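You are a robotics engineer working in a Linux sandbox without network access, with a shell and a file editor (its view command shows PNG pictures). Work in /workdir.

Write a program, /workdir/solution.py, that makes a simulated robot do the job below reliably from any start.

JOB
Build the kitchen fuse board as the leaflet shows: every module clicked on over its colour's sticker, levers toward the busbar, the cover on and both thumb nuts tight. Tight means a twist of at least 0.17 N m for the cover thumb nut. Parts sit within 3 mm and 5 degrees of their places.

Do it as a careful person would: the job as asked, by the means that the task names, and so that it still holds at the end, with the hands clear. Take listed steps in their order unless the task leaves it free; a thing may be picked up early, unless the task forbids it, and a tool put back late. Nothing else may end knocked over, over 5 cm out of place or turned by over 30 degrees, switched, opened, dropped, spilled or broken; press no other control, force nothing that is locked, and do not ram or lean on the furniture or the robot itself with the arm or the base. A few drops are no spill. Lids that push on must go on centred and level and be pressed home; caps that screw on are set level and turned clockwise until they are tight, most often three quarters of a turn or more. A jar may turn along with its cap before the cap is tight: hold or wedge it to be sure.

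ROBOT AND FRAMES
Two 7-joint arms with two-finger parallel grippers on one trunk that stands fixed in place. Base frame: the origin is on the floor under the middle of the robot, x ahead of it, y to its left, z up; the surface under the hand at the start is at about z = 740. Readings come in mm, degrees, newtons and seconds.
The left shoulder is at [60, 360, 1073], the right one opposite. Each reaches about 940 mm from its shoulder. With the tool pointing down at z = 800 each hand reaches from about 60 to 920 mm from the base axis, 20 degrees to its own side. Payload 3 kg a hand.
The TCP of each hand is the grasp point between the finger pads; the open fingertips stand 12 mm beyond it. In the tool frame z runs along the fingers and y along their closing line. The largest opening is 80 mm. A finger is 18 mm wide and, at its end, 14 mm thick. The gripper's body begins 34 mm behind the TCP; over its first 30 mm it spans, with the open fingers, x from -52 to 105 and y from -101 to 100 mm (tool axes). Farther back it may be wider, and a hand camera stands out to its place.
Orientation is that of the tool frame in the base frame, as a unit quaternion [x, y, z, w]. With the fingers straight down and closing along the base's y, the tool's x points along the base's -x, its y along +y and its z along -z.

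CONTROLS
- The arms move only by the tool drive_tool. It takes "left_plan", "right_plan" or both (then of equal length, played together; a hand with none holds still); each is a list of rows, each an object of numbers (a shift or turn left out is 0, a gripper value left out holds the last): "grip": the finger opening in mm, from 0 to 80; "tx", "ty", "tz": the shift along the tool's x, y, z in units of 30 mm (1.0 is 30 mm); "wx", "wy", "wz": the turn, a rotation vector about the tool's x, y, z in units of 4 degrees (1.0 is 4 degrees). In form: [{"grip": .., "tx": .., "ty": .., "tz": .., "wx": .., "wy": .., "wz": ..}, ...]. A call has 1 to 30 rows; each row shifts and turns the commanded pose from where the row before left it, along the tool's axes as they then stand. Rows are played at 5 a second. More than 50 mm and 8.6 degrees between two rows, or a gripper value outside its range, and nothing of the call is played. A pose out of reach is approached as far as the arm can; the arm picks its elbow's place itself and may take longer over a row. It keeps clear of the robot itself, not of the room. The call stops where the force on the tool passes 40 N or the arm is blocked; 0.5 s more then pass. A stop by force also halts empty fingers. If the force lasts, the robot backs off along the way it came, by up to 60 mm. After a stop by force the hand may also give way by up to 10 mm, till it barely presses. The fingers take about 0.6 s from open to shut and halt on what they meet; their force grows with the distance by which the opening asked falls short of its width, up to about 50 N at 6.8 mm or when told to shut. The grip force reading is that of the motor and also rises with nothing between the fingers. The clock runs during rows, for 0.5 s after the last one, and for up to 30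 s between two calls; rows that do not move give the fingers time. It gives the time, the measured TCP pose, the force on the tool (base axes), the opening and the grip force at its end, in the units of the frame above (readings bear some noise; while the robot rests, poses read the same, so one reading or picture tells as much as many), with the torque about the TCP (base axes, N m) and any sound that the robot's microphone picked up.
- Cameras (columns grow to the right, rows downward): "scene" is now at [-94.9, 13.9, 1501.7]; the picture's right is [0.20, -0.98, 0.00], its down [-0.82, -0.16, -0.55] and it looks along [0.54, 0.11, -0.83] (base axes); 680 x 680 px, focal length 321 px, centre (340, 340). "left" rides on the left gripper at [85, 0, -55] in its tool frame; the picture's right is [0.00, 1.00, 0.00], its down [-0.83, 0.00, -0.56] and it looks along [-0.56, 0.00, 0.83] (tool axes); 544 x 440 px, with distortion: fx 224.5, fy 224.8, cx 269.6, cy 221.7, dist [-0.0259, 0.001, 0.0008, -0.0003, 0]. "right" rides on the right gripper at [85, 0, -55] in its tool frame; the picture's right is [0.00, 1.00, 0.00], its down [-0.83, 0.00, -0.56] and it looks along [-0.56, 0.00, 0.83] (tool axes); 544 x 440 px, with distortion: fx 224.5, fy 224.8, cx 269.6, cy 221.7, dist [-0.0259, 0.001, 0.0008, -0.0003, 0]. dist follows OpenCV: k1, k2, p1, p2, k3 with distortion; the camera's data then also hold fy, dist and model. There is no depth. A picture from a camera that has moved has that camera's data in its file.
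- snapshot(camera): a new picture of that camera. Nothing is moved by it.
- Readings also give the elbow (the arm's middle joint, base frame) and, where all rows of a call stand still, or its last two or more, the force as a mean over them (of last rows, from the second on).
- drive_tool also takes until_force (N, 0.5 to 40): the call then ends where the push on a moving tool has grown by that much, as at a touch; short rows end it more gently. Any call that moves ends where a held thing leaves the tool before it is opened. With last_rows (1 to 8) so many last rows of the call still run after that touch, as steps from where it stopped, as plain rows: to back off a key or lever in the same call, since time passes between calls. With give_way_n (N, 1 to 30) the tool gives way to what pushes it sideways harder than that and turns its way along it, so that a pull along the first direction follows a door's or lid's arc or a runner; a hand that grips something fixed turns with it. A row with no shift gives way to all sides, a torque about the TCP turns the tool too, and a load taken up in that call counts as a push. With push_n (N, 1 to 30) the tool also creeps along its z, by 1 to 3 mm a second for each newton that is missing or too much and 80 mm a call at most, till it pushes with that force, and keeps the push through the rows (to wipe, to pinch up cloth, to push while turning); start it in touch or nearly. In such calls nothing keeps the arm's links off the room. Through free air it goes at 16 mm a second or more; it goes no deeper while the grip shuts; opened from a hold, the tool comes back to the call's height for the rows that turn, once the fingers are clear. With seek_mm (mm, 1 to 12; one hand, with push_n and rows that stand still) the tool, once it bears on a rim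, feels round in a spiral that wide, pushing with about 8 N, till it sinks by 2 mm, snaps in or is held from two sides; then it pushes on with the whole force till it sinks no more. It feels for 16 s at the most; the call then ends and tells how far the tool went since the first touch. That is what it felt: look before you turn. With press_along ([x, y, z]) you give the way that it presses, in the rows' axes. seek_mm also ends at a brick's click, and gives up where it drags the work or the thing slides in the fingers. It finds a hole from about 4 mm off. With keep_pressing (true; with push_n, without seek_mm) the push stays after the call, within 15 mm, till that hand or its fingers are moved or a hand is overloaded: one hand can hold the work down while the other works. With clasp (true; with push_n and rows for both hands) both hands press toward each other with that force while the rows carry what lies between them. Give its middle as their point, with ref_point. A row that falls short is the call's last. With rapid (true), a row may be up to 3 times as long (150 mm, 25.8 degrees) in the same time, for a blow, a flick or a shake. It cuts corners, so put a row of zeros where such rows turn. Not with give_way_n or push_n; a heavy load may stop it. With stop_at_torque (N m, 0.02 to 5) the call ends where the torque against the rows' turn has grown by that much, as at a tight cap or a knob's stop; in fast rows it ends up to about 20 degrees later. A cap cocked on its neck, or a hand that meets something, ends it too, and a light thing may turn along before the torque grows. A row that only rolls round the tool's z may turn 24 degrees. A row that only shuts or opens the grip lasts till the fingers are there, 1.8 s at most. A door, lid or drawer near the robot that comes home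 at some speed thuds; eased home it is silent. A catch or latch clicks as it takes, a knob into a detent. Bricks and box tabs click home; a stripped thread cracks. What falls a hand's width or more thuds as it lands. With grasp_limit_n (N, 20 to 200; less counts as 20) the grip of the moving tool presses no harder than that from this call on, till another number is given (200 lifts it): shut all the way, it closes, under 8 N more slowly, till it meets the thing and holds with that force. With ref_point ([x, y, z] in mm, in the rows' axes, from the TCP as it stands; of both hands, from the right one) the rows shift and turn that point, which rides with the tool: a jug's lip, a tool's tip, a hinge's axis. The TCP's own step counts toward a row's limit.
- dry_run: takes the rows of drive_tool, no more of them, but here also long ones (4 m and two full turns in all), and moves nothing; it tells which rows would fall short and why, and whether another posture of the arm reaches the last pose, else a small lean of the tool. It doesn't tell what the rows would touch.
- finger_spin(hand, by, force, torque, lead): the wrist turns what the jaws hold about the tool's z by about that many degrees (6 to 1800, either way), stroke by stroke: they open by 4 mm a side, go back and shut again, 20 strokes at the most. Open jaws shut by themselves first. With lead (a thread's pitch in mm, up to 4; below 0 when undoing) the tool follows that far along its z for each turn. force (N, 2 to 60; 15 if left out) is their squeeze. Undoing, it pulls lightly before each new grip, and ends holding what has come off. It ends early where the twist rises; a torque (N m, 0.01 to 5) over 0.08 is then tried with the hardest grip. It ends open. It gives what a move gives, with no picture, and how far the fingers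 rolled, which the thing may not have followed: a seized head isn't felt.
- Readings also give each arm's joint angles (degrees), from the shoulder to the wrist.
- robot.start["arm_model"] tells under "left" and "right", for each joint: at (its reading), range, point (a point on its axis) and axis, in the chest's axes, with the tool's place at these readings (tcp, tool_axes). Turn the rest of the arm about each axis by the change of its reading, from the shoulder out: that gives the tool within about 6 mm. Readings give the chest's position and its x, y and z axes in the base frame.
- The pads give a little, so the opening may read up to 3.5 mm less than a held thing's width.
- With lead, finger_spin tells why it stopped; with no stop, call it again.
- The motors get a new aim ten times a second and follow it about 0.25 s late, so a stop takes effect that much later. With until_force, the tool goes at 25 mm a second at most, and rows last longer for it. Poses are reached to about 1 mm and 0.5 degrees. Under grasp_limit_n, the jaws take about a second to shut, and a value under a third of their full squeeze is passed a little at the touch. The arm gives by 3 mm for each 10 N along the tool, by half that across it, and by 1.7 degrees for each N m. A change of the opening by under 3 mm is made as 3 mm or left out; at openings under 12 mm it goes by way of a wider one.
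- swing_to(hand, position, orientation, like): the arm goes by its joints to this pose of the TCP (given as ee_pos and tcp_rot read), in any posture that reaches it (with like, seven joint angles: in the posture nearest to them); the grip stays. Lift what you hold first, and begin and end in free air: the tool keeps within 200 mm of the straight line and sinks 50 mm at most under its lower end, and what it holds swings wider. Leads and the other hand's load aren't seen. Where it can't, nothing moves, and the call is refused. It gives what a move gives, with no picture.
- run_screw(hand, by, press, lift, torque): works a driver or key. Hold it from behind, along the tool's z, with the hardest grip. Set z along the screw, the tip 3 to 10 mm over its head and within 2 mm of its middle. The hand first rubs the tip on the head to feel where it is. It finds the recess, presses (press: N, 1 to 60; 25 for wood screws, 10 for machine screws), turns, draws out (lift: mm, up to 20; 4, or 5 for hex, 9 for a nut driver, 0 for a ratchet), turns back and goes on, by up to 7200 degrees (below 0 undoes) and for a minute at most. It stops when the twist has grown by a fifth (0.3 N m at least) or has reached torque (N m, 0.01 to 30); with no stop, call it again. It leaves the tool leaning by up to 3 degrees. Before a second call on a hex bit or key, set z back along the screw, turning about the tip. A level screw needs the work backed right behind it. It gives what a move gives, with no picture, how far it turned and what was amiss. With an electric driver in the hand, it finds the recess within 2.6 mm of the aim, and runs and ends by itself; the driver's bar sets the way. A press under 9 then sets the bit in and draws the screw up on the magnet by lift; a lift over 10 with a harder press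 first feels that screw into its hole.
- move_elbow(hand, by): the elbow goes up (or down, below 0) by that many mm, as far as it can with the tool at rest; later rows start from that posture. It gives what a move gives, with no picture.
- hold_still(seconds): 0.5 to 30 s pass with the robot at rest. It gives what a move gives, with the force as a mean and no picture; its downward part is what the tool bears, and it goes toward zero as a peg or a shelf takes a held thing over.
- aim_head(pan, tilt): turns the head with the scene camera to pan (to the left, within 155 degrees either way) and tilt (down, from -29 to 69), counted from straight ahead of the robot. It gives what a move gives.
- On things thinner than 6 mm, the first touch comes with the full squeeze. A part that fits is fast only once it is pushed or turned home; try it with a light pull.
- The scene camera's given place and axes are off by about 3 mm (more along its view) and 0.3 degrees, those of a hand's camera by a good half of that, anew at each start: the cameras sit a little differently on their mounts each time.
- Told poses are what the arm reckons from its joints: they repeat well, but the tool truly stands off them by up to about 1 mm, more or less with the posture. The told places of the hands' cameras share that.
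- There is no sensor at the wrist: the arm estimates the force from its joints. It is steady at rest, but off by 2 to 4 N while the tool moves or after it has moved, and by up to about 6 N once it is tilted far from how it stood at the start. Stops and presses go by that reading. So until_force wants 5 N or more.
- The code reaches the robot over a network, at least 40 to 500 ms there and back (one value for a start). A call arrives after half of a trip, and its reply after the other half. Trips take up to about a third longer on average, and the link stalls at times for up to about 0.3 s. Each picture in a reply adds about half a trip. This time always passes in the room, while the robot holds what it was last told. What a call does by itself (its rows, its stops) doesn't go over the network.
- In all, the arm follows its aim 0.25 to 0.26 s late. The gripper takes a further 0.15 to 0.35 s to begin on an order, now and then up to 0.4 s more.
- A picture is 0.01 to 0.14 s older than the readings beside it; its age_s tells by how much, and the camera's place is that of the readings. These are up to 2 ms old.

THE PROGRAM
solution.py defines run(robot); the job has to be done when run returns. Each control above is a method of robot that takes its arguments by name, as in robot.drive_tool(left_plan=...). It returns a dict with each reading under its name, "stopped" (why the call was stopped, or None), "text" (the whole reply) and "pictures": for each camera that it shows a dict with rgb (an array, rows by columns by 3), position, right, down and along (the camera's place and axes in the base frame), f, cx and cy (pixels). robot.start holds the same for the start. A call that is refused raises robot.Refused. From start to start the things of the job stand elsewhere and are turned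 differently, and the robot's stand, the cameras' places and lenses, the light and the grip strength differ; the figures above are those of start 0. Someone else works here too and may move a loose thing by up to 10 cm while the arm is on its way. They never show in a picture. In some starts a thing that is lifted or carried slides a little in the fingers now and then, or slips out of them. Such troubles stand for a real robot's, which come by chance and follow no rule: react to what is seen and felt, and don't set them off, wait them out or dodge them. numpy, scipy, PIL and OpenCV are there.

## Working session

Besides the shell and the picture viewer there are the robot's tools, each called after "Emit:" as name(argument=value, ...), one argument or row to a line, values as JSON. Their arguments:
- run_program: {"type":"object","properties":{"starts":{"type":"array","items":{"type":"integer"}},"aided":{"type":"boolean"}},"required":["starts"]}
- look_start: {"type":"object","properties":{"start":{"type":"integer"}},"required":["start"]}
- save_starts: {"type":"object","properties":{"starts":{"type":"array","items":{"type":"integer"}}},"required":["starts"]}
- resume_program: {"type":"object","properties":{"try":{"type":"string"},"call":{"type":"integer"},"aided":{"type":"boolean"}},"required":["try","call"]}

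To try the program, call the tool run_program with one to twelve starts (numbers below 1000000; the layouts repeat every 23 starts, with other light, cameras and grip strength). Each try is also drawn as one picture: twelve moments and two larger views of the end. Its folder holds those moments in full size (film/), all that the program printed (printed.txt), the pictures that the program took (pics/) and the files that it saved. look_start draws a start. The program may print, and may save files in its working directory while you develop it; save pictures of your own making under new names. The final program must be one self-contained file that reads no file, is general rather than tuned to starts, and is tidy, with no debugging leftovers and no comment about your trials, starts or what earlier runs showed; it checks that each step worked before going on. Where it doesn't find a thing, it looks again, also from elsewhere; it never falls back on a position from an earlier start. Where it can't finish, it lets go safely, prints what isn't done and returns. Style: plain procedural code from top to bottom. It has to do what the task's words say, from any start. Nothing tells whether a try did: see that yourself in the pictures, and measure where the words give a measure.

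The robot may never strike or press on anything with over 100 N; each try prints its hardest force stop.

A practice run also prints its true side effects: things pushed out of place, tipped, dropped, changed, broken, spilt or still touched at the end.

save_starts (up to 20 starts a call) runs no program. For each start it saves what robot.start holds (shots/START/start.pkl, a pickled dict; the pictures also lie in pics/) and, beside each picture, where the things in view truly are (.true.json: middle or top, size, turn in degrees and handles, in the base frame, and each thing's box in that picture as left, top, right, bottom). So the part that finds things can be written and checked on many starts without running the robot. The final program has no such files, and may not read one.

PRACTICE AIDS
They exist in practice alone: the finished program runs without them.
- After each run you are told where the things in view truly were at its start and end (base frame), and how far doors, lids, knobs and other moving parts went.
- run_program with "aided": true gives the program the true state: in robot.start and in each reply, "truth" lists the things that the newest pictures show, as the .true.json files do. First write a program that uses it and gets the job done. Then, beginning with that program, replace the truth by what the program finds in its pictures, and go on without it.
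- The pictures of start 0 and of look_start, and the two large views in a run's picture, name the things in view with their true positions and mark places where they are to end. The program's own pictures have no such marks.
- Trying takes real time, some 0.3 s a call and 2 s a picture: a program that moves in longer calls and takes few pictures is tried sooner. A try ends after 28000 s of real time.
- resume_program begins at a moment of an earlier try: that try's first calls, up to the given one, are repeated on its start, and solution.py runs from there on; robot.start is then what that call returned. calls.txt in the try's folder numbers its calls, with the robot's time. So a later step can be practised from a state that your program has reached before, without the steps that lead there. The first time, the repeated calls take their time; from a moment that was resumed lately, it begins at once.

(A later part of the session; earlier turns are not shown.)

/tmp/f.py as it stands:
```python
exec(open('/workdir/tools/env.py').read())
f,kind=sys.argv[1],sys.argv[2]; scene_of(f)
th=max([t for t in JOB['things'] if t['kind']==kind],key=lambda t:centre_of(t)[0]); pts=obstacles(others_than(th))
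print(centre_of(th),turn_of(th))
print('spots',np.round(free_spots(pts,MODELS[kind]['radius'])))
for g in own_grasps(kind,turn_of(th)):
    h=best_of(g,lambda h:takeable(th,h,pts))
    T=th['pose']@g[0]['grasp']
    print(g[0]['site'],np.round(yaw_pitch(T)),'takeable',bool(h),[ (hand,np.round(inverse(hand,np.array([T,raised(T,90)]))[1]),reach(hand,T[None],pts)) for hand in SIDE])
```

```bash
cd /workdir && ls && wc -l src/* && ls runs | tail -15 && cat build.sh && cat tools/why2.py
```

```text
__pycache__
build.sh
exp
pics
runs
shots
solution.py
src
src_bak1
src_bak2
src_bak3
start0
tools
view
   67 src/00_head.py
   39 src/10_geometry.py
  173 src/20_models.py
  163 src/30_vision.py
  302 src/35_search.py
  192 src/40_arm.py
  122 src/50_obstacles.py
  281 src/60_plan.py
  136 src/70_survey.py
  104 src/80_handle.py
  285 src/85_insert.py
   63 src/90_run.py
 1927 total
032_start57
033_start57
034_start57
035_start60
035_start61
035_start62
035_start63
035_start64
035_start65
035_start66
035_start67
035_start68
035_start69
035_start70
035_start71
#!/bin/bash
# ./build.sh [exp files]   dev build;  RES=runs/x/stateNNNN.pkl ./build.sh ... embeds a state;  ./build.sh final
cd /workdir
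if [ "$1" = final ]; then cat src/*.py | python tools/strip.py > solution.py
else cat src/*.py exp/dev.py > solution.py; for f in "$@"; do cat exp/$f.py >> solution.py; done
  if [ -n "$RES" ]; then python -c "import base64,zlib;print('RESUME =',base64.b64encode(zlib.compress(open('$RES','rb').read())))" >> solution.py; fi
fi
python -m py_compile solution.py; python -m pyflakes solution.py 2>/dev/null
# why2.py STATEFILE [kind]
exec(open('/workdir/tools/env.py').read())
JOB.update(pickle.load(open(sys.argv[1],'rb')))
done = steps()[:len(steps()) - len(JOB['to do'])]
for kind, seats in done: add_to_case(kind, seats[0])
kind,seats=JOB['to do'][0]
if len(sys.argv)>2: kind=sys.argv[2]; seats=dict(steps())[kind]
for th in [t for t in JOB['things'] if t['kind']==kind]:
    pts=obstacles(others_than(th)); print(kind,centre_of(th),turn_of(th),[(t['kind'],centre_of(t)[:2].round()) for t in nearby(centre_of(th),others_than(th),90)])
    for g in own_grasps(kind,turn_of(th)):
        h=best_of(g,lambda h:takeable(th,h,pts)); t=th['pose']@g[0]['grasp']
        s='site %d n%d y%d p%d'%(g[0]['site'],len(g),*np.round(yaw_pitch(t)))
        st=min(stretch(x,th['pose']@h_['grasp']) for x in SIDE for h_ in g)
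        if not h: print(' ',s,'stretch %.0f'%st,'' if st>STRETCH else ('no room: body',clearance(t,body_boxes(),pts),'strangers',clearance(t,body_boxes(),JOB['strangers']),'fingers',clearance(t,finger_boxes(g[0]['width']+6),pts))); continue
        t=th['pose']@h['grasp']; print(' ',s,'stretch %.0f'%st,'gap',h['gap'],'reach',[(round(reach(x,t[None],pts)[0]),round(inverse(x,t[None])[1][0]),round(arm_clearance(x,inverse(x,t[None])[0][0],pts))) for x in SIDE], 'seat',[seat_room(kind,s_,h,pts) for s_ in seats] if turn_of(th) in UPRIGHT else '')
    save('view/a.png',cv2.resize(map_picture([centre_of(th)[:2]]),None,fx=2,fy=2,interpolation=0))
t0=time.time(); c=next_move(kind,seats); log_choice(kind,c); print(time.time()-t0)
```

```bash
cd /workdir && cat src/60_plan.py src/50_obstacles.py
```

```text
# ---------------------------------------------------------------- choosing hands and grasps
# A grasp is the tool's pose in the frame of the thing. A site is a block with the axis across which the fingers close.

def sites(kind):
    if kind.endswith('module'):
        half = MODELS[kind]['boxes'][0, 1, 0]
        return [(block(half, 22.5, (48, 66)), 1), (block(half, 22.5, (20, 66)), 0), (block(half, (-3, 17), (6, 66)), 2)]
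    if kind.endswith(' bar'):
        return [(block(7, 27, (0, 22)), 1), (block(7, 12, (0, 22)), 0)]
    return {'end stop': [(block(4.5, 24, (6, 38)), 1), (block(4.5, 12, (6, 38)), 0)],
            'grommet': [(block(6, 15, (0, 23)), 0), (block(6, 15, (0, 23)), 1)],
            'busbar': [(block(about(-1, 11), (-3.65, 12.25), (18, 27)), 1), (block(10, 3.75, (0, 27)), 2)],
            'nut': [(block(12, 3, (3, 16)), 0)],
            'cover': [*((block(9, span, (16, 28)), 1) for span in ((23, 80), (-80, -23))),
                      *((block(span, 9, (16, 28)), 0) for span in ((99.6, 125), (-125, -99.6)))]}[kind]


def tools_at(site, yaw, pitch, least):
    """Tool poses that bring the least area of the pads onto the site and miss the table, each with its worth, the best first."""
    pad = np.stack(np.meshgrid(np.arange(-8.0, 9, 2), [0], np.arange(-4.5, 11, 2)), -1).reshape(-1, 3)
    middle, found = hand_pose((*site.mean(0)[:2], site[1, 2]), yaw, pitch), []
    lowest = max(2.3 - over_table(middle, finger_boxes(0)), 3 - over_table(middle, body_boxes()))
    for offset in range(-10, 17 if pitch > 40 else 11, 2):
        for rise in (-8, -4.5, -1.5, 1.5, 3.5, 5.5, 8):
            tool = middle.copy()
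            tool[:3, 3] += offset * np.cos(np.radians(yaw)), offset * np.sin(np.radians(yaw)), rise
            touch = apply(tool, pad)
            area = 4.0 * ((touch > site[0]) & (touch < site[1])).all(1).sum()
            if area >= least and rise > lowest:
                found.append((10 * min(1, area / 130) ** 0.5 - 0.2 * abs(offset) - 0.05 * abs(rise) - 0.05 * abs(pitch), tool))
    return sorted(found, key=lambda entry: -entry[0])


def misses(tool, width, own):
    """Whether the open hand gets down to that pose past the table and the points of the thing itself."""
    fingers = finger_boxes(width + 5)
    return (over_table(tool, fingers) > 2.3 and over_table(tool, body_boxes()) > 3 and -46 < yaw_pitch(tool)[1] < 61
            and clearance(tool, np.concatenate([fingers, body_boxes()]), own, 1.5) == 1.5)


def own_grasps(kind, turn):
    """For a thing resting that way: groups of like grasps that miss the table and the thing itself, the best first."""
    key = MODELS[kind]['boxes'].tobytes(), turn
    if key not in GRASPS:
        pose = raised(resting(kind, turn), JOB['table'])
        own, least, GRASPS[key] = top_points({'kind': kind, 'pose': pose}), 130 if kind == 'cover' else 28, []
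        for number, ((box, _), axis) in enumerate(sites(kind)):
            site, width = np.sort(apply(pose, box), 0), box[1, axis] - box[0, axis]
            heading = np.degrees(np.arctan2(-pose[0, axis], pose[1, axis]))
            for yaw in (heading, heading + 180) if abs(pose[2, axis]) < 0.5 else ():
                for pitch in UPRIGHT_PITCHES if turn in UPRIGHT else LYING_PITCHES:
                    group = [{'worth': worth - number, 'grasp': np.linalg.inv(pose) @ tool, 'width': width, 'site': number}
                             for worth, tool in tools_at(site, yaw, pitch, least) if misses(tool, width, own)]
                    for spin in (0, 30, 60, 90, 120, 150) if kind == 'nut' and turn in UPRIGHT else (0,):
                        GRASPS[key] += [[dict(hold, grasp=flat(0, 0, 0, spin) @ hold['grasp']) for hold in group]] if group else []
    return GRASPS[key]


def tool_at(pose, hold):
    """The tool's pose where it takes a thing at that pose. With a skew, the shutting fingers turn the thing."""
    tool = pose @ hold['grasp']
    return flat(*tool[:3, 3], hold['skew']) @ frame(-tool[:3, 3]) @ tool if 'skew' in hold else tool


def ways_to_take(thing):
    """Groups of grasps for the thing as it rests or leans."""
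    if not rests_flat(thing):
        own = top_points(thing)
        return [[hold for hold in group if misses(thing['pose'] @ hold['grasp'], hold['width'], own)]
                for turn in turns_near(thing)[:2] for group in own_grasps(thing['kind'], turn)]
    groups = own_grasps(thing['kind'], turn_of(thing))
    far = min(stretch(hand, hand_pose(centre_of(thing), 0)) for hand in SIDE) > STRETCH + 40
    return groups + [[dict(hold, skew=skew, worth=hold['worth'] - 4) for hold in group]
                     for skew in ((15, -15) if far else ()) for group in groups if group[0]['site'] == 0 and group[0]['width'] < 55]


def reach(hand, tools, points):
    """For each tool pose the degrees that the arm has to spare there and just above; below 0 where it cannot go."""
    joints, spare = inverse(hand, np.concatenate([tools, raised(tools, 90)]))
    spare = spare.reshape(2, -1).min(0)
    wrists = tools[:, :2, 3] - 300 * tools[:, :2, 2]
    apart = np.hypot(wrists[:, 0] - SHOULDER[0], wrists[:, 1] + SIDE[hand] * SHOULDER[1]) > 225
    apart &= SIDE[hand] * wrists[:, 1] > -SHOULDER[1] - 0.5 * (wrists[:, 0] - 300)
    return np.array([s if free and s > 2 and arm_clearance(hand, q, points) > 4 else -1 for q, s, free in zip(joints, spare, apart)])


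def opening_for(tool, width, points):
    """The finger opening that leaves most room on both sides of the fingers, and that room."""
    best = 0, 0
    for slack in (7, 4.5, 3):
        room = min(slack, hand_clearance(tool, width + 2 * slack, points))
        best = max(best, (room, width + 2 * slack))
        if room == slack:
            break
    return best


def on_rail(kind):
    return kind.endswith('module') or kind == 'end stop'


def outward(seat):
    """The way along the rail that leads away from what is on it already."""
    return -1 if seat[0, 3] < RAIL[0][1] else 1


def aside(kind, seat, gap):
    """The seat, moved along the rail away from the neighbour that is on it already."""
    if kind == 'end stop':
        gap = 1.0 if seat[0, 3] > 0 else -0.4
    return frame((gap * (on_rail(kind) and kind != 'red module'), 0, 0)) @ seat


def seat_room(kind, seat, hold, points):
    """The clearance of the hand where it brings the thing into the case and where it lets go. A leaning hand needs more."""
    before, after = (raised(JOB['case']['pose'] @ aside(kind, seat, gap), LET_GO.get(kind, 0)) @ hold['grasp'] for gap in (GAP, 0))
    pitch = abs(yaw_pitch(after)[1])
    if abs(after[2, 1]) > 0.3 or pitch > (1 if kind in ('nut', 'cover') else 38):
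        return 0
    room = min(hand_clearance(tool, hold['width'] + slack, points) for tool, slack in ((before, 0), (after, 0), (after, RELEASE)))
    return room if room >= 1.5 or pitch < 10 else 0


def best_of(group, rate):
    """The grasp of a group with the highest worth once rate (0 to 6, or None) is added."""
    best = None
    for hold in group:
        if best and hold['worth'] + 6 <= best['worth']:
            break
        rated = rate(hold)
        if rated and (not best or rated['worth'] > best['worth']):
            best = rated
    return best


def around(points, centre, extra):
    """Those of the points that a hand at the centre may meet."""
    return points[np.hypot(*(points[:, :2] - centre[:2]).T) < 175 + extra]


def takeable(thing, hold, points):
    tool = tool_at(thing['pose'], hold)
    short = STRETCH - min(stretch(hand, tool) for hand in SIDE)
    room, gap = opening_for(tool, hold['width'] + 10 * ('skew' in hold), points) if short > 0 else (0, 0)
    return dict(hold, gap=gap, worth=hold['worth'] + 0.6 * min(room, 5) + 0.3 * min(short - 15, 0)) if room >= 1.5 else None


def failures(hand, tool):
    """How often in this step a move has failed that began with about that pose of that hand."""
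    return sum(other == hand and np.linalg.norm(tool[:3, 3] - pose[:3, 3]) < 20 and np.trace(tool[:3, :3].T @ pose[:3, :3]) > 2.9
               for other, pose in JOB['failed'])


def with_hands(thing, holds, points):
    """The holds once for each hand that reaches both the thing and the hold's goal, if it has one."""
    options, tools = [], np.array([tool_at(thing['pose'], hold) for hold in holds])
    for hand in SIDE if holds else ():
        spare, failed = reach(hand, tools, points), [failures(hand, tool) for tool in tools]
        if 'goal' in holds[0]:
            spare = np.minimum(spare, reach(hand, np.array([hold['goal'] @ hold['grasp'] for hold in holds]), points))
        options += [dict(hold, hand=hand, worth=hold['worth'] + 0.15 * min(s, 25) + 0.5 * (hand == JOB['hand']) - 3 * count)
                    for hold, s, count in zip(holds, spare, failed) if s > 0 and count < 2]
    return sorted(options, key=lambda option: -option['worth'])


def direct_plan(thing, task):
    """One grasp that takes the thing and puts it into the case."""
    if turn_of(thing) not in UPRIGHT or not rests_flat(thing):
        return None
    holds, rooms, points = [], task['rooms'], task['points']
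    for seat in task['seats']:
        there, here = (around(points, centre, MODELS[thing['kind']]['radius']) for centre in ((JOB['case']['pose'] @ seat)[:3, 3], centre_of(thing)))

        def rate(hold):
            key = id(seat), id(hold)
            if key not in rooms:
                rooms[key] = seat_room(thing['kind'], seat, hold, there)
            hold = rooms[key] and takeable(thing, hold, here)
            return hold and dict(hold, seat=seat, goal=JOB['case']['pose'] @ seat, worth=hold['worth'] + 1.2 * min(rooms[key], 2.5))
        holds += [best_of(group, rate) for group in own_grasps(thing['kind'], UPRIGHT[0]) if group[0]['site'] == 0]
    options = with_hands(thing, [hold for hold in holds if hold], points)
    return options[0] if options else None


def set_downs(thing, turns, points):
    """Ways to take the thing and stand it on an open place, turned one of those ways; the best first."""
    kind, goals = thing['kind'], []
    spots, groups = free_spots(points, MODELS[kind]['radius'] * (0.7 if kind == 'cover' else 1)), ways_to_take(thing)
    for turn in turns:
        rest = raised(resting(kind, turn), JOB['table'])

        def rate(hold):
            tool = rest @ hold['grasp']
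            spare = min(over_table(tool, finger_boxes(0)) + 2, over_table(tool, body_boxes()))
            if abs(tool[2, 1]) < 0.1 and spare > 3.5 and -46 < yaw_pitch(tool)[1] < 61:
                hold = takeable(thing, hold, points)
                return hold and dict(hold, worth=hold['worth'] + 0.3 * min(spare, 10))
            return None
        holds = [best_of(group, rate) for group in groups]
        for hold in with_hands(thing, [hold for hold in holds if hold], points)[:5]:
            places = [(flat(x, y, 0, yaw) @ rest, room) for x, y, room in spots for yaw in range(0, 360, 30)]
            if places:
                spare = inverse(hold['hand'], np.array([place for place, _ in places]) @ hold['grasp'])[1]
                goals += [dict(hold, goal=place, worth=hold['worth'] + 0.15 * min(s, 30) + 0.04 * room
                               - 0.012 * np.linalg.norm(place[:2, 3] - (480, SIDE[hold['hand']] * 200)))
                          for (place, room), s in zip(places, spare) if s > 5]
    offered = []
    for option in sorted(goals, key=lambda goal: -goal['worth'])[:600]:
        tool, place = option['goal'] @ option['grasp'], option['goal']
        if (not any(np.linalg.norm(place[:3, 3] - other[:3, 3]) < 90 and np.trace(place[:3, :3].T @ other[:3, :3]) > 2.5 for other in offered)
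                and hand_clearance(tool, option['gap'], points) >= 7 and clearance(place, MODELS[kind]['boxes'], points) >= 12
                and reach(option['hand'], tool[None], points)[0] > 0):
            offered.append(place)
            yield option


def plan(thing, task, moves):
    """The first of so many moves that bring the thing into the case, or None."""
    if moves == 1:
        return direct_plan(thing, task)
    turns = UPRIGHT if moves == 2 else [turn for turn in SIDES + ENDS if turn == turn_of(thing) or turn_of(thing) not in SIDES]
    for _, option in zip(range(12 if moves == 2 else 6), set_downs(thing, turns, task['points'])):
        if plan(dict(thing, pose=option['goal']), task, moves - 1):
            return option
    return None


def shortest_plan(things, seats, without=()):
    """One of the things and the first move of its shortest way into the case, or None."""
    tasks = [{'seats': seats, 'points': obstacles(others_than(thing, *without)), 'rooms': {}} for thing in things]
    for moves in (1, 2, 3):
        options = [(thing, plan(thing, task, moves)) for thing, task in zip(things, tasks)]
        options = [entry for entry in options if entry[1]]
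        if options:
            return max(options, key=lambda entry: entry[1]['worth'])
    return None


def clearing_plan(thing, seats):
    """A part that keeps the hand from the thing or its seat, and the move that stands it aside, or None."""
    places = np.array([centre_of(thing)[:2], (JOB['case']['pose'] @ seats[0])[:2, 3]])

    def distance(other):
        return np.linalg.norm(top_points(other)[:, None, :2] - places, axis=2).min()
    near = sorted((other for other in others_than(thing, JOB['case']) if distance(other) < 120), key=lambda other: distance(other) - top_of(other))
    count = next((count for count in range(1, len(near) + 1) if shortest_plan([thing], seats, near[:count])), 0)
    for other in near[:count][::-1]:
        for option in set_downs(other, dict.fromkeys(UPRIGHT + [turn_of(other)]), obstacles(others_than(other))):
            if distance(dict(other, pose=option['goal'])) > 130:
                return other, option
    return None


def fetching_plan(thing, seats):
    """The thing and any move that brings it out into the open, or None."""
    options = set_downs(thing, turns_near(thing)[:1 if rests_flat(thing) else 2], obstacles(others_than(thing)))
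    return next(((thing, option) for option in options), None)


def next_move(kind, seats):
    """A thing and a move that helps to get one of that kind into its seat, or None. At need the arm passes closer by."""
    things = [thing for thing in JOB['things'] if thing['kind'] == kind]
    for leeway in (0, 12):
        JOB['leeway'] = leeway
        detours = (detour(thing, seats) for detour in (clearing_plan, fetching_plan) for thing in things)
        choice = shortest_plan(things, seats) or next(filter(None, detours), None)
        if choice:
            break
    JOB['leeway'] = 0
    return choice


def steps():
    """The leaflet's order: each kind with the poses, in the case, that it may take there."""
    order = [('grommet', x, 78.5, 7, 90) for x in (-52, 0, 52)]
    order += [('busbar', *BUSBAR, 3, 0), ('neutral bar', *SOCKETS['neutral bar'], 3, 90), ('earth bar', *SOCKETS['earth bar'], 3, 90)]
    order += [(colour + ' module', x, 0, 6, 0) for colour, x, _ in RAIL]
    order += [('end stop', x, 0, 6, 0) for x in (-104, 104)] + [('cover', 0, 0, 30, 0)] + [('nut', x, y, 58, 0) for x, y in STUDS]
    return [(kind, [flat(x, y, z, yaw + turn) for turn in (range(0, 360, 45) if kind == 'nut' else (0, 180) if kind in TWO_WAY else (0,))])
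            for kind, x, y, z, yaw in order]

# ---------------------------------------------------------------- what stands in the way

def footprint(thing, low, step):
    outline = (apply(thing['pose'], MODELS[thing['kind']]['edges'])[:, :2] - low) / step
    return cv2.convexHull(np.round(outline).astype(np.int32))


def top_of(thing):
    return apply(thing['pose'], MODELS[thing['kind']]['edges'])[:, 2].max() - JOB['table']


def behind_foot(points):
    """How far the points of the leaflet's footprint lie behind its foot, the long side toward the middle of the table."""
    turns = np.radians(np.arange(360))
    ways = np.c_[np.cos(turns), np.sin(turns)]
    depths = points @ ways[ways @ (points.mean(0) - [550, 0]) > 0].T
    depths -= depths.min(0)
    return depths[:, depths.mean(0).argmin()]


def strangers(views, things, over_table):
    """Top points of all else that stands on the table: what no view sees past, apart from the known things."""
    step, low = 2 * CELL, np.array(AREA[0])
    over_table = over_table[::2, ::2]
    floors = []
    for view in views:
        floor = np.where(memberships(view)[..., 0] > 110, 1, 0).astype(np.uint8)
        floor = np.where(cv2.erode(floor, np.ones((2, 2), np.uint8)) > 0, 255, 0).astype(np.uint8)
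        for thing in sorted(things, key=top_of):
            pixels, depth = project(view, apply(thing['pose'], corners(grown(MODELS[thing['kind']]['boxes'], 2))))
            if depth.min() > 30:
                shape = np.zeros_like(floor)
                for box in pixels.reshape(-1, 8, 2):
                    cv2.fillConvexPoly(shape, cv2.convexHull(box.astype(np.int32)), int(255 - top_of(thing)))
                floor = np.maximum(floor, shape)
        floors.append(floor * (open_pixels(view) > 0))
    heights = np.full(over_table.shape, TALLEST, np.float32)
    for height in range(TALLEST - 10, -1, -10):
        votes = sum((plane_picture(view, floor, low, heights.shape[::-1], step, height) >= max(255 - height, 150)).astype(int)
                    for view, floor in zip(views, floors))
        heights[votes >= 2] = height
    known = np.zeros(heights.shape, np.uint8)
    for thing in sorted(things, key=top_of):
        cv2.fillConvexPoly(known, footprint(thing, low, step), int(top_of(thing)) + 20)
    heights[(heights <= cv2.dilate(known, np.ones((9, 9), np.uint8))) | (cv2.erode(over_table, np.ones((5, 5), np.uint8)) == 0)] = 0
    heights = cv2.dilate(cv2.morphologyEx(heights, cv2.MORPH_OPEN, np.ones((3, 3), np.uint8)), np.ones((2, 2), np.uint8))
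    rows, columns = np.nonzero(heights)
    points = np.c_[low[0] + columns * step, low[1] + rows * step, heights[rows, columns]]
    labels = cv2.connectedComponents((heights > 0).astype(np.uint8))[1][rows, columns]
    leaflet = labels == np.bincount(labels, points[:, 2], 1).argmax()
    if leaflet.sum() * step ** 2 > 40000:
        points[leaflet, 2] = np.minimum(points[leaflet, 2], 20 + LEAFLET_SLOPE * behind_foot(points[leaflet, :2]))
    return points + [0, 0, JOB['table']]


def top_points(thing):
    model = MODELS[thing['kind']]
    return apply(thing['pose'], np.concatenate([model['edges'], model['faces'][model['normals'] @ thing['pose'][2, :3] > 0.5]]))


def others_than(*things):
    return [other for other in JOB['things'] if all(other['number'] != thing['number'] for thing in things)]


def obstacles(things):
    """Points that stand for columns down to the table."""
    return np.concatenate([JOB['strangers'], *map(top_points, things)])


def clearance(pose, boxes, points, most=MARGINS[0]):
    """By how much the boxes, let down from above to that pose, miss the points."""
    extent = apply(pose, corners(grown(boxes, most)))
    low, high = extent.min(0), extent.max(0)
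    points = points[(points[:, 2] > low[2]) & (points[:, 0] > low[0]) & (points[:, 0] < high[0])]
    local = apply(np.linalg.inv(pose), points[(points[:, 1] > low[1]) & (points[:, 1] < high[1])])
    for margin in MARGINS:
        if margin <= most:
            local = local[crosses(local, -pose[2, :3], grown(boxes, margin), 1000)]
            if not len(local):
                return margin
    return 0


def hand_clearance(tool, gap, points):
    body = clearance(tool, body_boxes(), points)
    return min(body, clearance(tool, finger_boxes(gap), points)) if body > 0.6 else 0


def arm_clearance(hand, joints, points):
    """By how much wrist and forearm, as a chain of balls, miss the table and the points."""
    tool, axes, places = (part[0] for part in forward(hand, joints[None]))
    elbow, wrist = places[3], places[5]
    balls = [(tool[:3, 3] - 200 * tool[:3, 2], 58), (wrist + 70 * axes[5], 58), (wrist - 70 * axes[5], 58), (wrist, 62)]
    balls += [(wrist + share * (elbow - wrist), 85) for share in (0.3, 0.55, 0.8, 1.0)]
    least = np.inf
    for centre, radius in balls:
        near = points[points[:, 2] > centre[2] - radius - 30] - centre
        near[:, 2] = np.minimum(near[:, 2], 0)
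        least = min(least, centre[2] - JOB['table'] - radius, np.linalg.norm(near, axis=1).min(initial=np.inf) - radius + JOB['leeway'])
    return least


def free_spots(points, radius):
    """Open places on the table, the roomiest first."""
    low = np.array(AREA[0])
    free = JOB['over table'].copy()
    cells = np.round((points[:, :2] - low) / CELL).astype(int)
    cells = cells[((cells >= 0) & (cells < free.shape[::-1])).all(1)]
    inland = cv2.distanceTransform(np.pad(free, 1), cv2.DIST_L2, 5)[1:-1, 1:-1] * CELL
    free[:] = 1
    free[cells[:, 1], cells[:, 0]] = 0
    room = np.minimum(cv2.distanceTransform(free, cv2.DIST_L2, 5) * CELL, 130) * (inland > radius + 25)
    rows, columns = np.indices(room.shape)
    x, y = low[0] + columns * CELL, low[1] + rows * CELL
    worth = np.where((room > radius + 12) & (x < 820), room - 0.15 * np.hypot(x - 480, y) + 100, 0)
    spots = []
    while len(spots) < 12 and worth.max() > 0:
        best = np.unravel_index(worth.argmax(), worth.shape)
        spots.append((x[best], y[best], room[best]))
        worth[np.hypot(x - x[best], y - y[best]) < 60] = 0
    return spots
```

```bash
cd /workdir && export OMP_NUM_THREADS=1 && ls runs/035_start71/state* && timeout 500 python tools/why2.py runs/035_start71/state0466.pkl; tail -30 runs/035_start71/log.txt | cut -c1-220
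```

```text
runs/035_start71/state0026.pkl
runs/035_start71/state0078.pkl
runs/035_start71/state0127.pkl
runs/035_start71/state0174.pkl
runs/035_start71/state0221.pkl
runs/035_start71/state0265.pkl
runs/035_start71/state0380.pkl
runs/035_start71/state0422.pkl
runs/035_start71/state0466.pkl
runs/035_start71/state0510.pkl
neutral bar [411.66  86.98 747.31] (0, 90, 0) [('case', array([562., -26.])), ('red module', array([536., 138.])), ('earth bar', array([392., -33.])), ('nut', array([430., 193.]))]
  site 0 n40 y-154 p0 stretch 371 ('no room: body', 0, 'strangers', 12, 'fingers', 0)
  site 0 n31 y-154 p8 stretch 361 ('no room: body', 0, 'strangers', 12, 'fingers', 0)
  site 0 n31 y-154 p-8 stretch 383 ('no room: body', 0, 'strangers', 12, 'fingers', 0)
  site 0 n31 y-154 p16 stretch 355 ('no room: body', 0, 'strangers', 12, 'fingers', 0)
  site 0 n31 y-154 p-16 stretch 396 ('no room: body', 0, 'strangers', 12, 'fingers', 0)
  site 0 n31 y-154 p25 stretch 351 ('no room: body', 0, 'strangers', 12, 'fingers', 0)
  site 0 n31 y-154 p-25 stretch 415 ('no room: body', 0, 'strangers', 12, 'fingers', 0)
  site 0 n31 y-154 p-30 stretch 427 ('no room: body', 0, 'strangers', 12, 'fingers', 0)
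  site 0 n31 y-154 p-35 stretch 439 ('no room: body', 0, 'strangers', 12, 'fingers', 0)
  site 0 n31 y-154 p38 stretch 350 ('no room: body', 0, 'strangers', 12, 'fingers', 0)
  site 0 n34 y-154 p50 stretch 355 ('no room: body', 0, 'strangers', 12, 'fingers', 0)
  site 0 n9 y-154 p55 stretch 359 ('no room: body', 0, 'strangers', 12, 'fingers', 0)
  site 0 n40 y26 p0 stretch 371 ('no room: body', 0, 'strangers', 12, 'fingers', 0)
  site 0 n31 y26 p8 stretch 383 ('no room: body', 0, 'strangers', 12, 'fingers', 0)
  site 0 n31 y26 p-8 stretch 361 ('no room: body', 0, 'strangers', 12, 'fingers', 0)
  site 0 n31 y26 p16 stretch 396 ('no room: body', 0, 'strangers', 12, 'fingers', 0)
  site 0 n31 y26 p-16 stretch 355 ('no room: body', 0, 'strangers', 12, 'fingers', 0)
  site 0 n31 y26 p25 stretch 415 ('no room: body', 0, 'strangers', 12, 'fingers', 0)
  site 0 n31 y26 p-25 stretch 351 ('no room: body', 0, 'strangers', 12, 'fingers', 0)
  site 0 n31 y26 p-30 stretch 349 ('no room: body', 2.5, 'strangers', 12, 'fingers', 0)
  site 0 n31 y26 p-35 stretch 349 ('no room: body', 4, 'strangers', 12, 'fingers', 0)
  site 0 n31 y26 p38 stretch 447 ('no room: body', 0, 'strangers', 12, 'fingers', 0)
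  site 0 n34 y26 p50 stretch 478 ('no room: body', 0, 'strangers', 12, 'fingers', 0)
  site 0 n9 y26 p55 stretch 493 ('no room: body', 0, 'strangers', 12, 'fingers', 0)
[466 0s] ===  neutral bar NO PLAN
neutral bar NO PLAN
16.700745582580566
[425 602s] travel right [411.6  87.1 915. ] [-0. -0.] lifts 0 0 
[428 609s] travel right [411.6 179.  876.9] [90. 45.] lifts 0 0 
[431 612s] travel right [411.6  87.1 915. ] [180.  -0.] lifts 0 0 
[434 616s] travel right [411.6  87.1 915. ] [90. -0.] lifts 0 0 
[437 620s] travel right [ 290.3 -107.8 1050. ] [-0. 20.] lifts 0 0 
[439 624s] travel left [ 290.3  292.2 1050. ] [-0. 20.] lifts 0 0 
[466 647s] survey: cover [ 578 -225] up 0.54; case [562 -26] up 0.43; red module [536 138] (0, -90, 0) 0.51; yellow module [ 271 -288] (0, -90, 0) 0.47; pink module [848 -93] up 0.43; orange module [694 121] up 0.43; gre
[466 647s] ===  neutral bar NO PLAN
[466 647s] checkpoint neutral bar cpu 281
[466 647s] travel left [ 380.  460. 1330.] [-0. -0.] lifts 0 0 
[469 683s] travel right [411.7  87.  915. ] [-0. -0.] lifts 0 0 
[472 689s] travel right [411.7 178.9 876.9] [90. 45.] lifts 0 0 
[475 693s] travel right [411.7  87.  915. ] [180.  -0.] lifts 0 0 
[478 697s] travel right [411.7  87.  915. ] [90. -0.] lifts 0 0 
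[481 701s] travel right [ 326.9 -124.1 1050. ] [-0. 20.] lifts 0 0 
[483 704s] travel left [ 326.9  275.9 1050. ] [-0. 20.] lifts 0 0 
[510 726s] survey: cover [ 578 -225] up 0.57; case [562 -26] up 0.43; red module [536 138] (0, -90, 0) 0.53; yellow module [ 271 -288] (0, -90, 0) 0.45; pink module [847 -92] up 0.42; green module [730  20] up 0.42; oran
[510 726s] ===  neutral bar NO PLAN
[510 726s] checkpoint neutral bar cpu 349
[510 726s] travel left [ 380.  460. 1330.] [-0. -0.] lifts 0 0 
[513 762s] travel right [411.6  87.  915. ] [-0. -0.] lifts 0 0 
[516 769s] travel right [411.6 178.9 876.9] [90. 45.] lifts 0 0 
[519 772s] travel right [411.6  87.  915. ] [180.  -0.] lifts 0 0 
[522 776s] travel right [411.6  87.  915. ] [90. -0.] lifts 0 0 
[525 780s] travel right [ 304.8  -56.5 1050. ] [-0. 20.] lifts 0 0 
[527 784s] travel left [ 304.8  343.5 1050. ] [-0. 20.] lifts 0 0 
[554 809s] survey: cover [ 579 -225] up 0.58; case [562 -26] up 0.45; red module [536 138] (0, -90, 0) 0.51; yellow module [ 271 -288] (0, -90, 0) 0.44; pink module [848 -93] up 0.43; orange module [694 121] up 0.43; gre
[554 809s] ===  neutral bar NO PLAN
[554 809s] travel right [ 380. -460. 1330.] [-0. -0.] lifts 0 0 
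[556 844s] travel left [ 380.  460. 1330.] [-0. -0.] lifts 0 0 
```

```bash
cd /workdir && cat src/80_handle.py src/90_run.py src/00_head.py
```

```text
# ---------------------------------------------------------------- taking, carrying and setting down

def seen_again(thing, view, doubt):
    """Finds the thing within doubt (mm) of its place; gives its pose as the view shows it, or None."""
    around, shifts = nearby(centre_of(thing), others_than(thing), 200), np.arange(-doubt, doubt + 0.1)
    starts = likely_poses(thing, view, around, np.eye(3), (shifts, shifts, [0], [0], [0], shifts[::2]), 2)
    tilt = 0.1 if rests_flat(thing) else 0.7
    fits = [fit(dict(thing, pose=pose), [view], np.array([2, 2, 0.5, tilt, tilt, 4]), around) for pose in [thing['pose'], *starts]]
    merits = [fitted['sharpness'] * (0.2 + 0.8 * colour_match(fitted, [view], around)) for fitted in fits]
    fitted = fits[np.argmax(merits * np.r_[1.1, np.ones(len(starts))])]
    log_fit('seen', view, thing, fitted, around, merits)  #dev
    if max(merits) < 0.1:
        return None
    thing['pose'] = level(fitted) if rests_flat(thing) else fitted['pose']
    return fitted['pose']


def take(thing, option):
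    """Looks at the thing from close by and grips it; True if it is in the hand."""
    hand = option['hand']
    use(hand)
    set_grip(hand, option['gap'])
    if not travel(hand, raised(tool_at(thing['pose'], option), 90)) or seen_again(thing, look(hand), 8) is None:
        return False
    seen = seen_again(thing, look(hand), 2) if move(hand, raised(tool_at(thing['pose'], option), 28)) else None
    goal = None if seen is None else tool_at(seen, option)
    if goal is not None and settle(hand, raised(goal, 22), 1) and lower(hand, goal, 0, 9) < 1.5 and settle(hand, goal):
        set_grip(hand, 0)
        x, _, z = (np.linalg.inv(goal) @ tool_now(hand))[:3, 3]
        note('gripped', opening(hand), 'of', option['width'], 'off', (np.linalg.inv(goal) @ tool_now(hand))[:3, 3])  #dev
        if -3.5 < opening(hand) - option['width'] < 2:
            grasp = option['grasp'] @ frame((x, 0, z))
            JOB['load'] = dict(thing, pose=tool_now(hand) @ np.linalg.inv(grasp), grasp=grasp, width=option['width'], opening=opening(hand))
            return True
        set_grip(hand, option['gap'])
    move(hand, raised(tool_now(hand), 60))
    return False


def held():
    """The load where the hand has it now."""
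    return dict(JOB['load'], pose=tool_now(JOB['hand']) @ np.linalg.inv(JOB['load']['grasp']))


def see_load(view, refine):
    """Finds the load between the fingers. Unless it is to be refined, its pose is changed only after a slide."""
    load, axes = JOB['load'], view['tool'][:3, :3]
    start = dict(load, pose=view['tool'] @ np.linalg.inv(load['grasp']))
    around, small = nearby(centre_of(start), standing(), 100), load['kind'] in ('grommet', 'nut')
    if showing_edges(view, start, around).sum() < 0.6 * showing_edges(view, start, []).sum():
        return
    freedom = np.array([1.5, 0.4, 1.5, 2 if load['kind'] == 'cover' else 0.3, 0.3 if small else 0.6, 0.3])
    spans = (np.arange(-9, 9.1), [0], np.arange(-3, 15.1), [0], [0] if small else np.arange(-10, 10.1, 2), [0])
    tries = [(start['pose'], freedom * [0.7, 1, 0.7, 1, 0.3, 0.5]), *((pose, freedom) for pose in likely_poses(start, view, around, axes, spans, 3))]
    fits = [fit(dict(start, pose=pose), [view], free, around, blurs=(1.5, 1, 1, 0.7, 0.7), axes=axes) for pose, free in tries]
    merits = [fitted['sharpness'] * min(fitted['samples'], fits[0]['samples']) for fitted in fits]
    best = np.argmax(merits * np.r_[1.15, np.ones(len(fits) - 1)])
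    log_fit('load', view, start, fits[best], around, [fitted['sharpness'] for fitted in fits])  #dev
    if refine or best:
        load['grasp'] = np.linalg.inv(fits[best]['pose']) @ view['tool']


def let_go(gap):
    """Opens the fingers and notes where the load is left."""
    for thing in JOB['things']:
        if thing['number'] == JOB['load']['number']:
            thing['pose'] = level(held())
    set_grip(JOB['hand'], gap)
    JOB['load'] = None


def set_down(place, gap):
    """Stands the load at that pose on the table; True if it got there."""
    hand = JOB['hand']
    if not travel(hand, raised(place @ JOB['load']['grasp'], 30)) or load_gone():
        return False
    see_load(look(hand), True)
    goal = place @ JOB['load']['grasp']
    move(hand, raised(goal, 12))
    lower(hand, goal, -4)
    note('set down at %.1f' % (tool_now(hand) - goal)[2, 3], 'over table %.1f %.1f' % (over_table(tool_now(hand), finger_boxes(opening(hand))), over_table(tool_now(hand), body_boxes())))  #dev
    if load_gone():
        return False
    let_go(gap)
    move(hand, raised(tool_now(hand), 40))
    return True


def put_back(gap):
    """Empties the hand: what it still holds goes back where it came from, or else to an open place."""
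    hand, load = JOB['hand'], JOB['load']
    spots = free_spots(obstacles(standing()), MODELS[load['kind']]['radius'])[:4]
    set_grip(hand, 0)
    note('put back', opening(hand))  #dev
    for x, y in [centre_of(load)[:2], *(spot[:2] for spot in spots)]:
        load['opening'] = opening(hand)
        if load['opening'] < 2.5 or set_down(frame((*((x, y) - centre_of(load)[:2]), 0)) @ load['pose'], gap):
            break
    else:
        lower(hand, raised(tool_now(hand), JOB['table'] - tool_now(hand)[2, 3]), 12)
    JOB['load'] = None
    set_grip(hand, gap)
    move(hand, raised(tool_now(hand), 40))

# ---------------------------------------------------------------- the job

def begin(robot):
    start = robot.start
    chest = frame(start['chest position'])
    chest[:3, :3] = np.array(start['chest axes']).T
    mount = frame(CAMERA_AT, (0, CAMERA_LEAN, 0)) @ frame(turn=(0, 0, 90))
    JOB.update({'robot': robot, 'reply': start, 'arms': start['arm_model'], 'chest': chest, 'mounts': dict.fromkeys(SIDE, mount),
                'tints': {}, 'table': 740.0, 'things': [], 'load': None, 'hand': 'left', 'sounds': '', 'surveys': 0, 'leeway': 0,
                'to do': steps()})
    for kind, blocks in kind_blocks().items():
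        build_model(kind, blocks)


def carry_out(thing, option):
    """Makes one move and leaves the hand empty. Gives 'moved', 'seated', 'failed', or 'stuck' where no new try can help."""
    if not take(thing, option):
        return 'failed'
    if 'seat' in option:
        outcome = insert(thing, option['seat'])
    else:
        outcome = 'moved' if set_down(option['goal'], option['gap']) else 'failed'
    if JOB['load']:
        put_back(option['gap'])
    return outcome


def install(kind, seats):
    """Gets a thing of that kind into its seat, looking round anew after each failure; True once it is there."""
    JOB['failed'], setbacks = [], 0
    for _ in range(18):
        choice = JOB['case'] and next_move(kind, seats)
        log_choice(kind, choice)  #dev
        outcome = carry_out(*choice) if choice else 'failed'
        if outcome not in ('seated', 'moved'): print(JOB['calls'], kind, outcome)  #dev
        if outcome == 'failed':
            setbacks += 1
            if setbacks > 5:
                break
            if choice:
                JOB['failed'].append((choice[1]['hand'], tool_at(choice[0]['pose'], choice[1])))
            checkpoint(choice)  #dev
            survey(choice[0] if choice else next((thing for thing in JOB['things'] if thing['kind'] == kind), None))
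        elif outcome != 'moved':
            return outcome == 'seated'
    return False


def run(robot):
    if not resumed(robot):  #dev
        begin(robot)
        survey()
    checkpoint()  #dev
    while JOB['to do'] and install(*JOB['to do'][0]):
        JOB['to do'].pop(0)
        checkpoint()  #dev
    for hand in sorted(SIDE, key=lambda hand: hand != JOB['hand']):
        park(hand)
    if JOB['to do']:
        print('Not done:', ', '.join(kind for kind, _ in JOB['to do']))
    else:
        print('The fuse board is built and both nuts are tight.')
"""Builds the kitchen fuse board in the leaflet's order."""
from functools import lru_cache

import cv2
import numpy as np
from scipy.spatial.transform import Rotation

JOB = {}                                   # all that is known during one run
MODELS = {}
GRASPS = {}
SIDE = {'left': 1, 'right': -1}
SHOULDER = (60.0, 360.0, 1073.0)
STRETCH = 712                              # the farthest that a wrist gets from its shoulder
EASY_LOW = np.array([-150, -90, -150, 30, -150, -25, -209.0])
EASY_HIGH = np.array([150, 95, 150, 168, 150, 170, 119.0])
CAMERA_AT, CAMERA_LEAN = (85.2, 0.0, -55.4), -34.2
COLOURS = ('table', 'white', 'grey', 'dark', 'red', 'yellow', 'orange', 'pink', 'purple', 'blue', 'green')

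# Places in the case: x along the rail from the red end, y from the busbar toward the notches.
RAIL = (('red', -81, 2), ('yellow', -45, 2), ('dark', -18, 1), ('purple', 0, 1), ('blue', 18, 1), ('orange', 36, 1),
        ('pink', 54, 1), ('green', 72, 1), ('white', 90, 1))
SOCKETS = {'earth bar': (-45.0, 57.8), 'neutral bar': (45.0, 57.8)}
BUSBAR = (10.0, -53.0)
GROMMET, COVER, NUT = 22.8, 28, 16         # their heights
MODULE_TOP = 72                            # over the table, once on the rail
STUDS = ((-104.0, 56.0), (104.0, -56.0))

FINGERTIP = 12                             # beyond the TCP
BODY_ROW = 380                             # below this row of its picture the hand hides the view
FINGER_EDGES = (((9.05, 1.5, 9.53), (9.05, 13.2, 9.53)), ((9.05, 9.15, 8), (9.05, 9.15, -4.1)),
                ((9.05, 14.21, 8), (9.05, 14.21, -4.1)), ((7.5, 8.02, -5.63), (-5, 8.02, -5.63)),
                ((-8.07, 1.5, -5.63), (-8.07, 6.1, -5.63)), ((9.05, 3, -5.63), (9.05, 8.1, -5.63)),
                ((9.05, 17.02, -8), (10, 24, -20)))

# Log colour ratios (red over green, blue over green) of the paints, against white.
HUES = {'red': (1.1, -0.05), 'yellow': (0.22, -1.1), 'orange': (0.7, -0.55), 'pink': (0.62, 0.3), 'purple': (0.55, 1.0),
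        'blue': (-0.5, 0.8), 'green': (-0.8, -0.62)}
WARMTH = (0.72, -0.69)                     # the way in which sunlight shifts them
CELL, LAYER, LAYERS = 2.5, 4.0, 22         # the grid in which things are searched
UPRIGHT, SIDES, ENDS, TOP = [(0, 0, 0)], [(0, 90, 0), (0, -90, 0)], [(90, 0, 0), (-90, 0, 0)], [(0, 180, 0)]
LEANS = (0.2, 0.37, 0.53, 0.68, 0.84)      # how far over a thing may have fallen before a neighbour caught it
TWO_WAY = ('grommet', 'end stop', 'white module', 'earth bar', 'neutral bar')   # the same when turned end for end
SEARCH_ORDER = (('case', 'cover'),
                ('busbar', 'earth bar', 'neutral bar', *(colour + ' module' for colour in HUES)),
                ('dark module', 'white module', 'end stop'), ('nut', 'grommet'))
LEAST_MERIT, SURE_MERIT = 0.035, 0.11
AREA = (120, -600), (1080, 600)            # the part of the room that is searched
FARTHEST = 950                             # no hand gets at a thing that is farther ahead
TALLEST = 300                              # nothing on the table is taken to be higher
LEAFLET_SLOPE = 1.8                        # the leaflet leans back, which the views from above cannot tell
MARGINS = (12, 7, 4, 2.5, 1.5, 0.6)        # the steps in which clearance is measured
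UPRIGHT_PITCHES = (0, 7, -7, 15, -15, 27, -27, 37, -37, 48, -45, 58)
LYING_PITCHES = (0, 8, -8, 16, -16, 25, -25, -30, -35, 38, 50, 55)
LET_GO = {'grommet': 8, 'cover': 31}       # how far above its seat the fingers may have to leave a thing
RELEASE = 4                                # by how much they open there

# Where the left hand stands for each survey picture (x, y, yaw, pitch); the right hand stands 400 mm to its right.
SURVEY = ((330, 300, 0, 20), (330, 100, 0, 20), (500, 100, 0, 34), (500, 300, 0, 34), (620, 300, 180, 34), (620, 100, 180, 34),
          (800, 100, 180, 34), (800, 300, 180, 34))
SURVEY_HEIGHT = 1050
PARK = (380, 460, 1330)
# How far above its seat a thing begins to enter it.
ENTRY = {'grommet': 23, 'busbar': 11, 'earth bar': 8, 'neutral bar': 8, 'cover': 29, 'nut': 14}
HOVER = 85                                 # from this height over its seat a thing is lined up
GAP = 1.2                                  # by so much more it keeps off its neighbour on the rail until it snaps on
PRESS = 45                                 # N
TWIST = 0.45                               # N m as the arm reckons it, which leaves well over the 0.17 asked for
```

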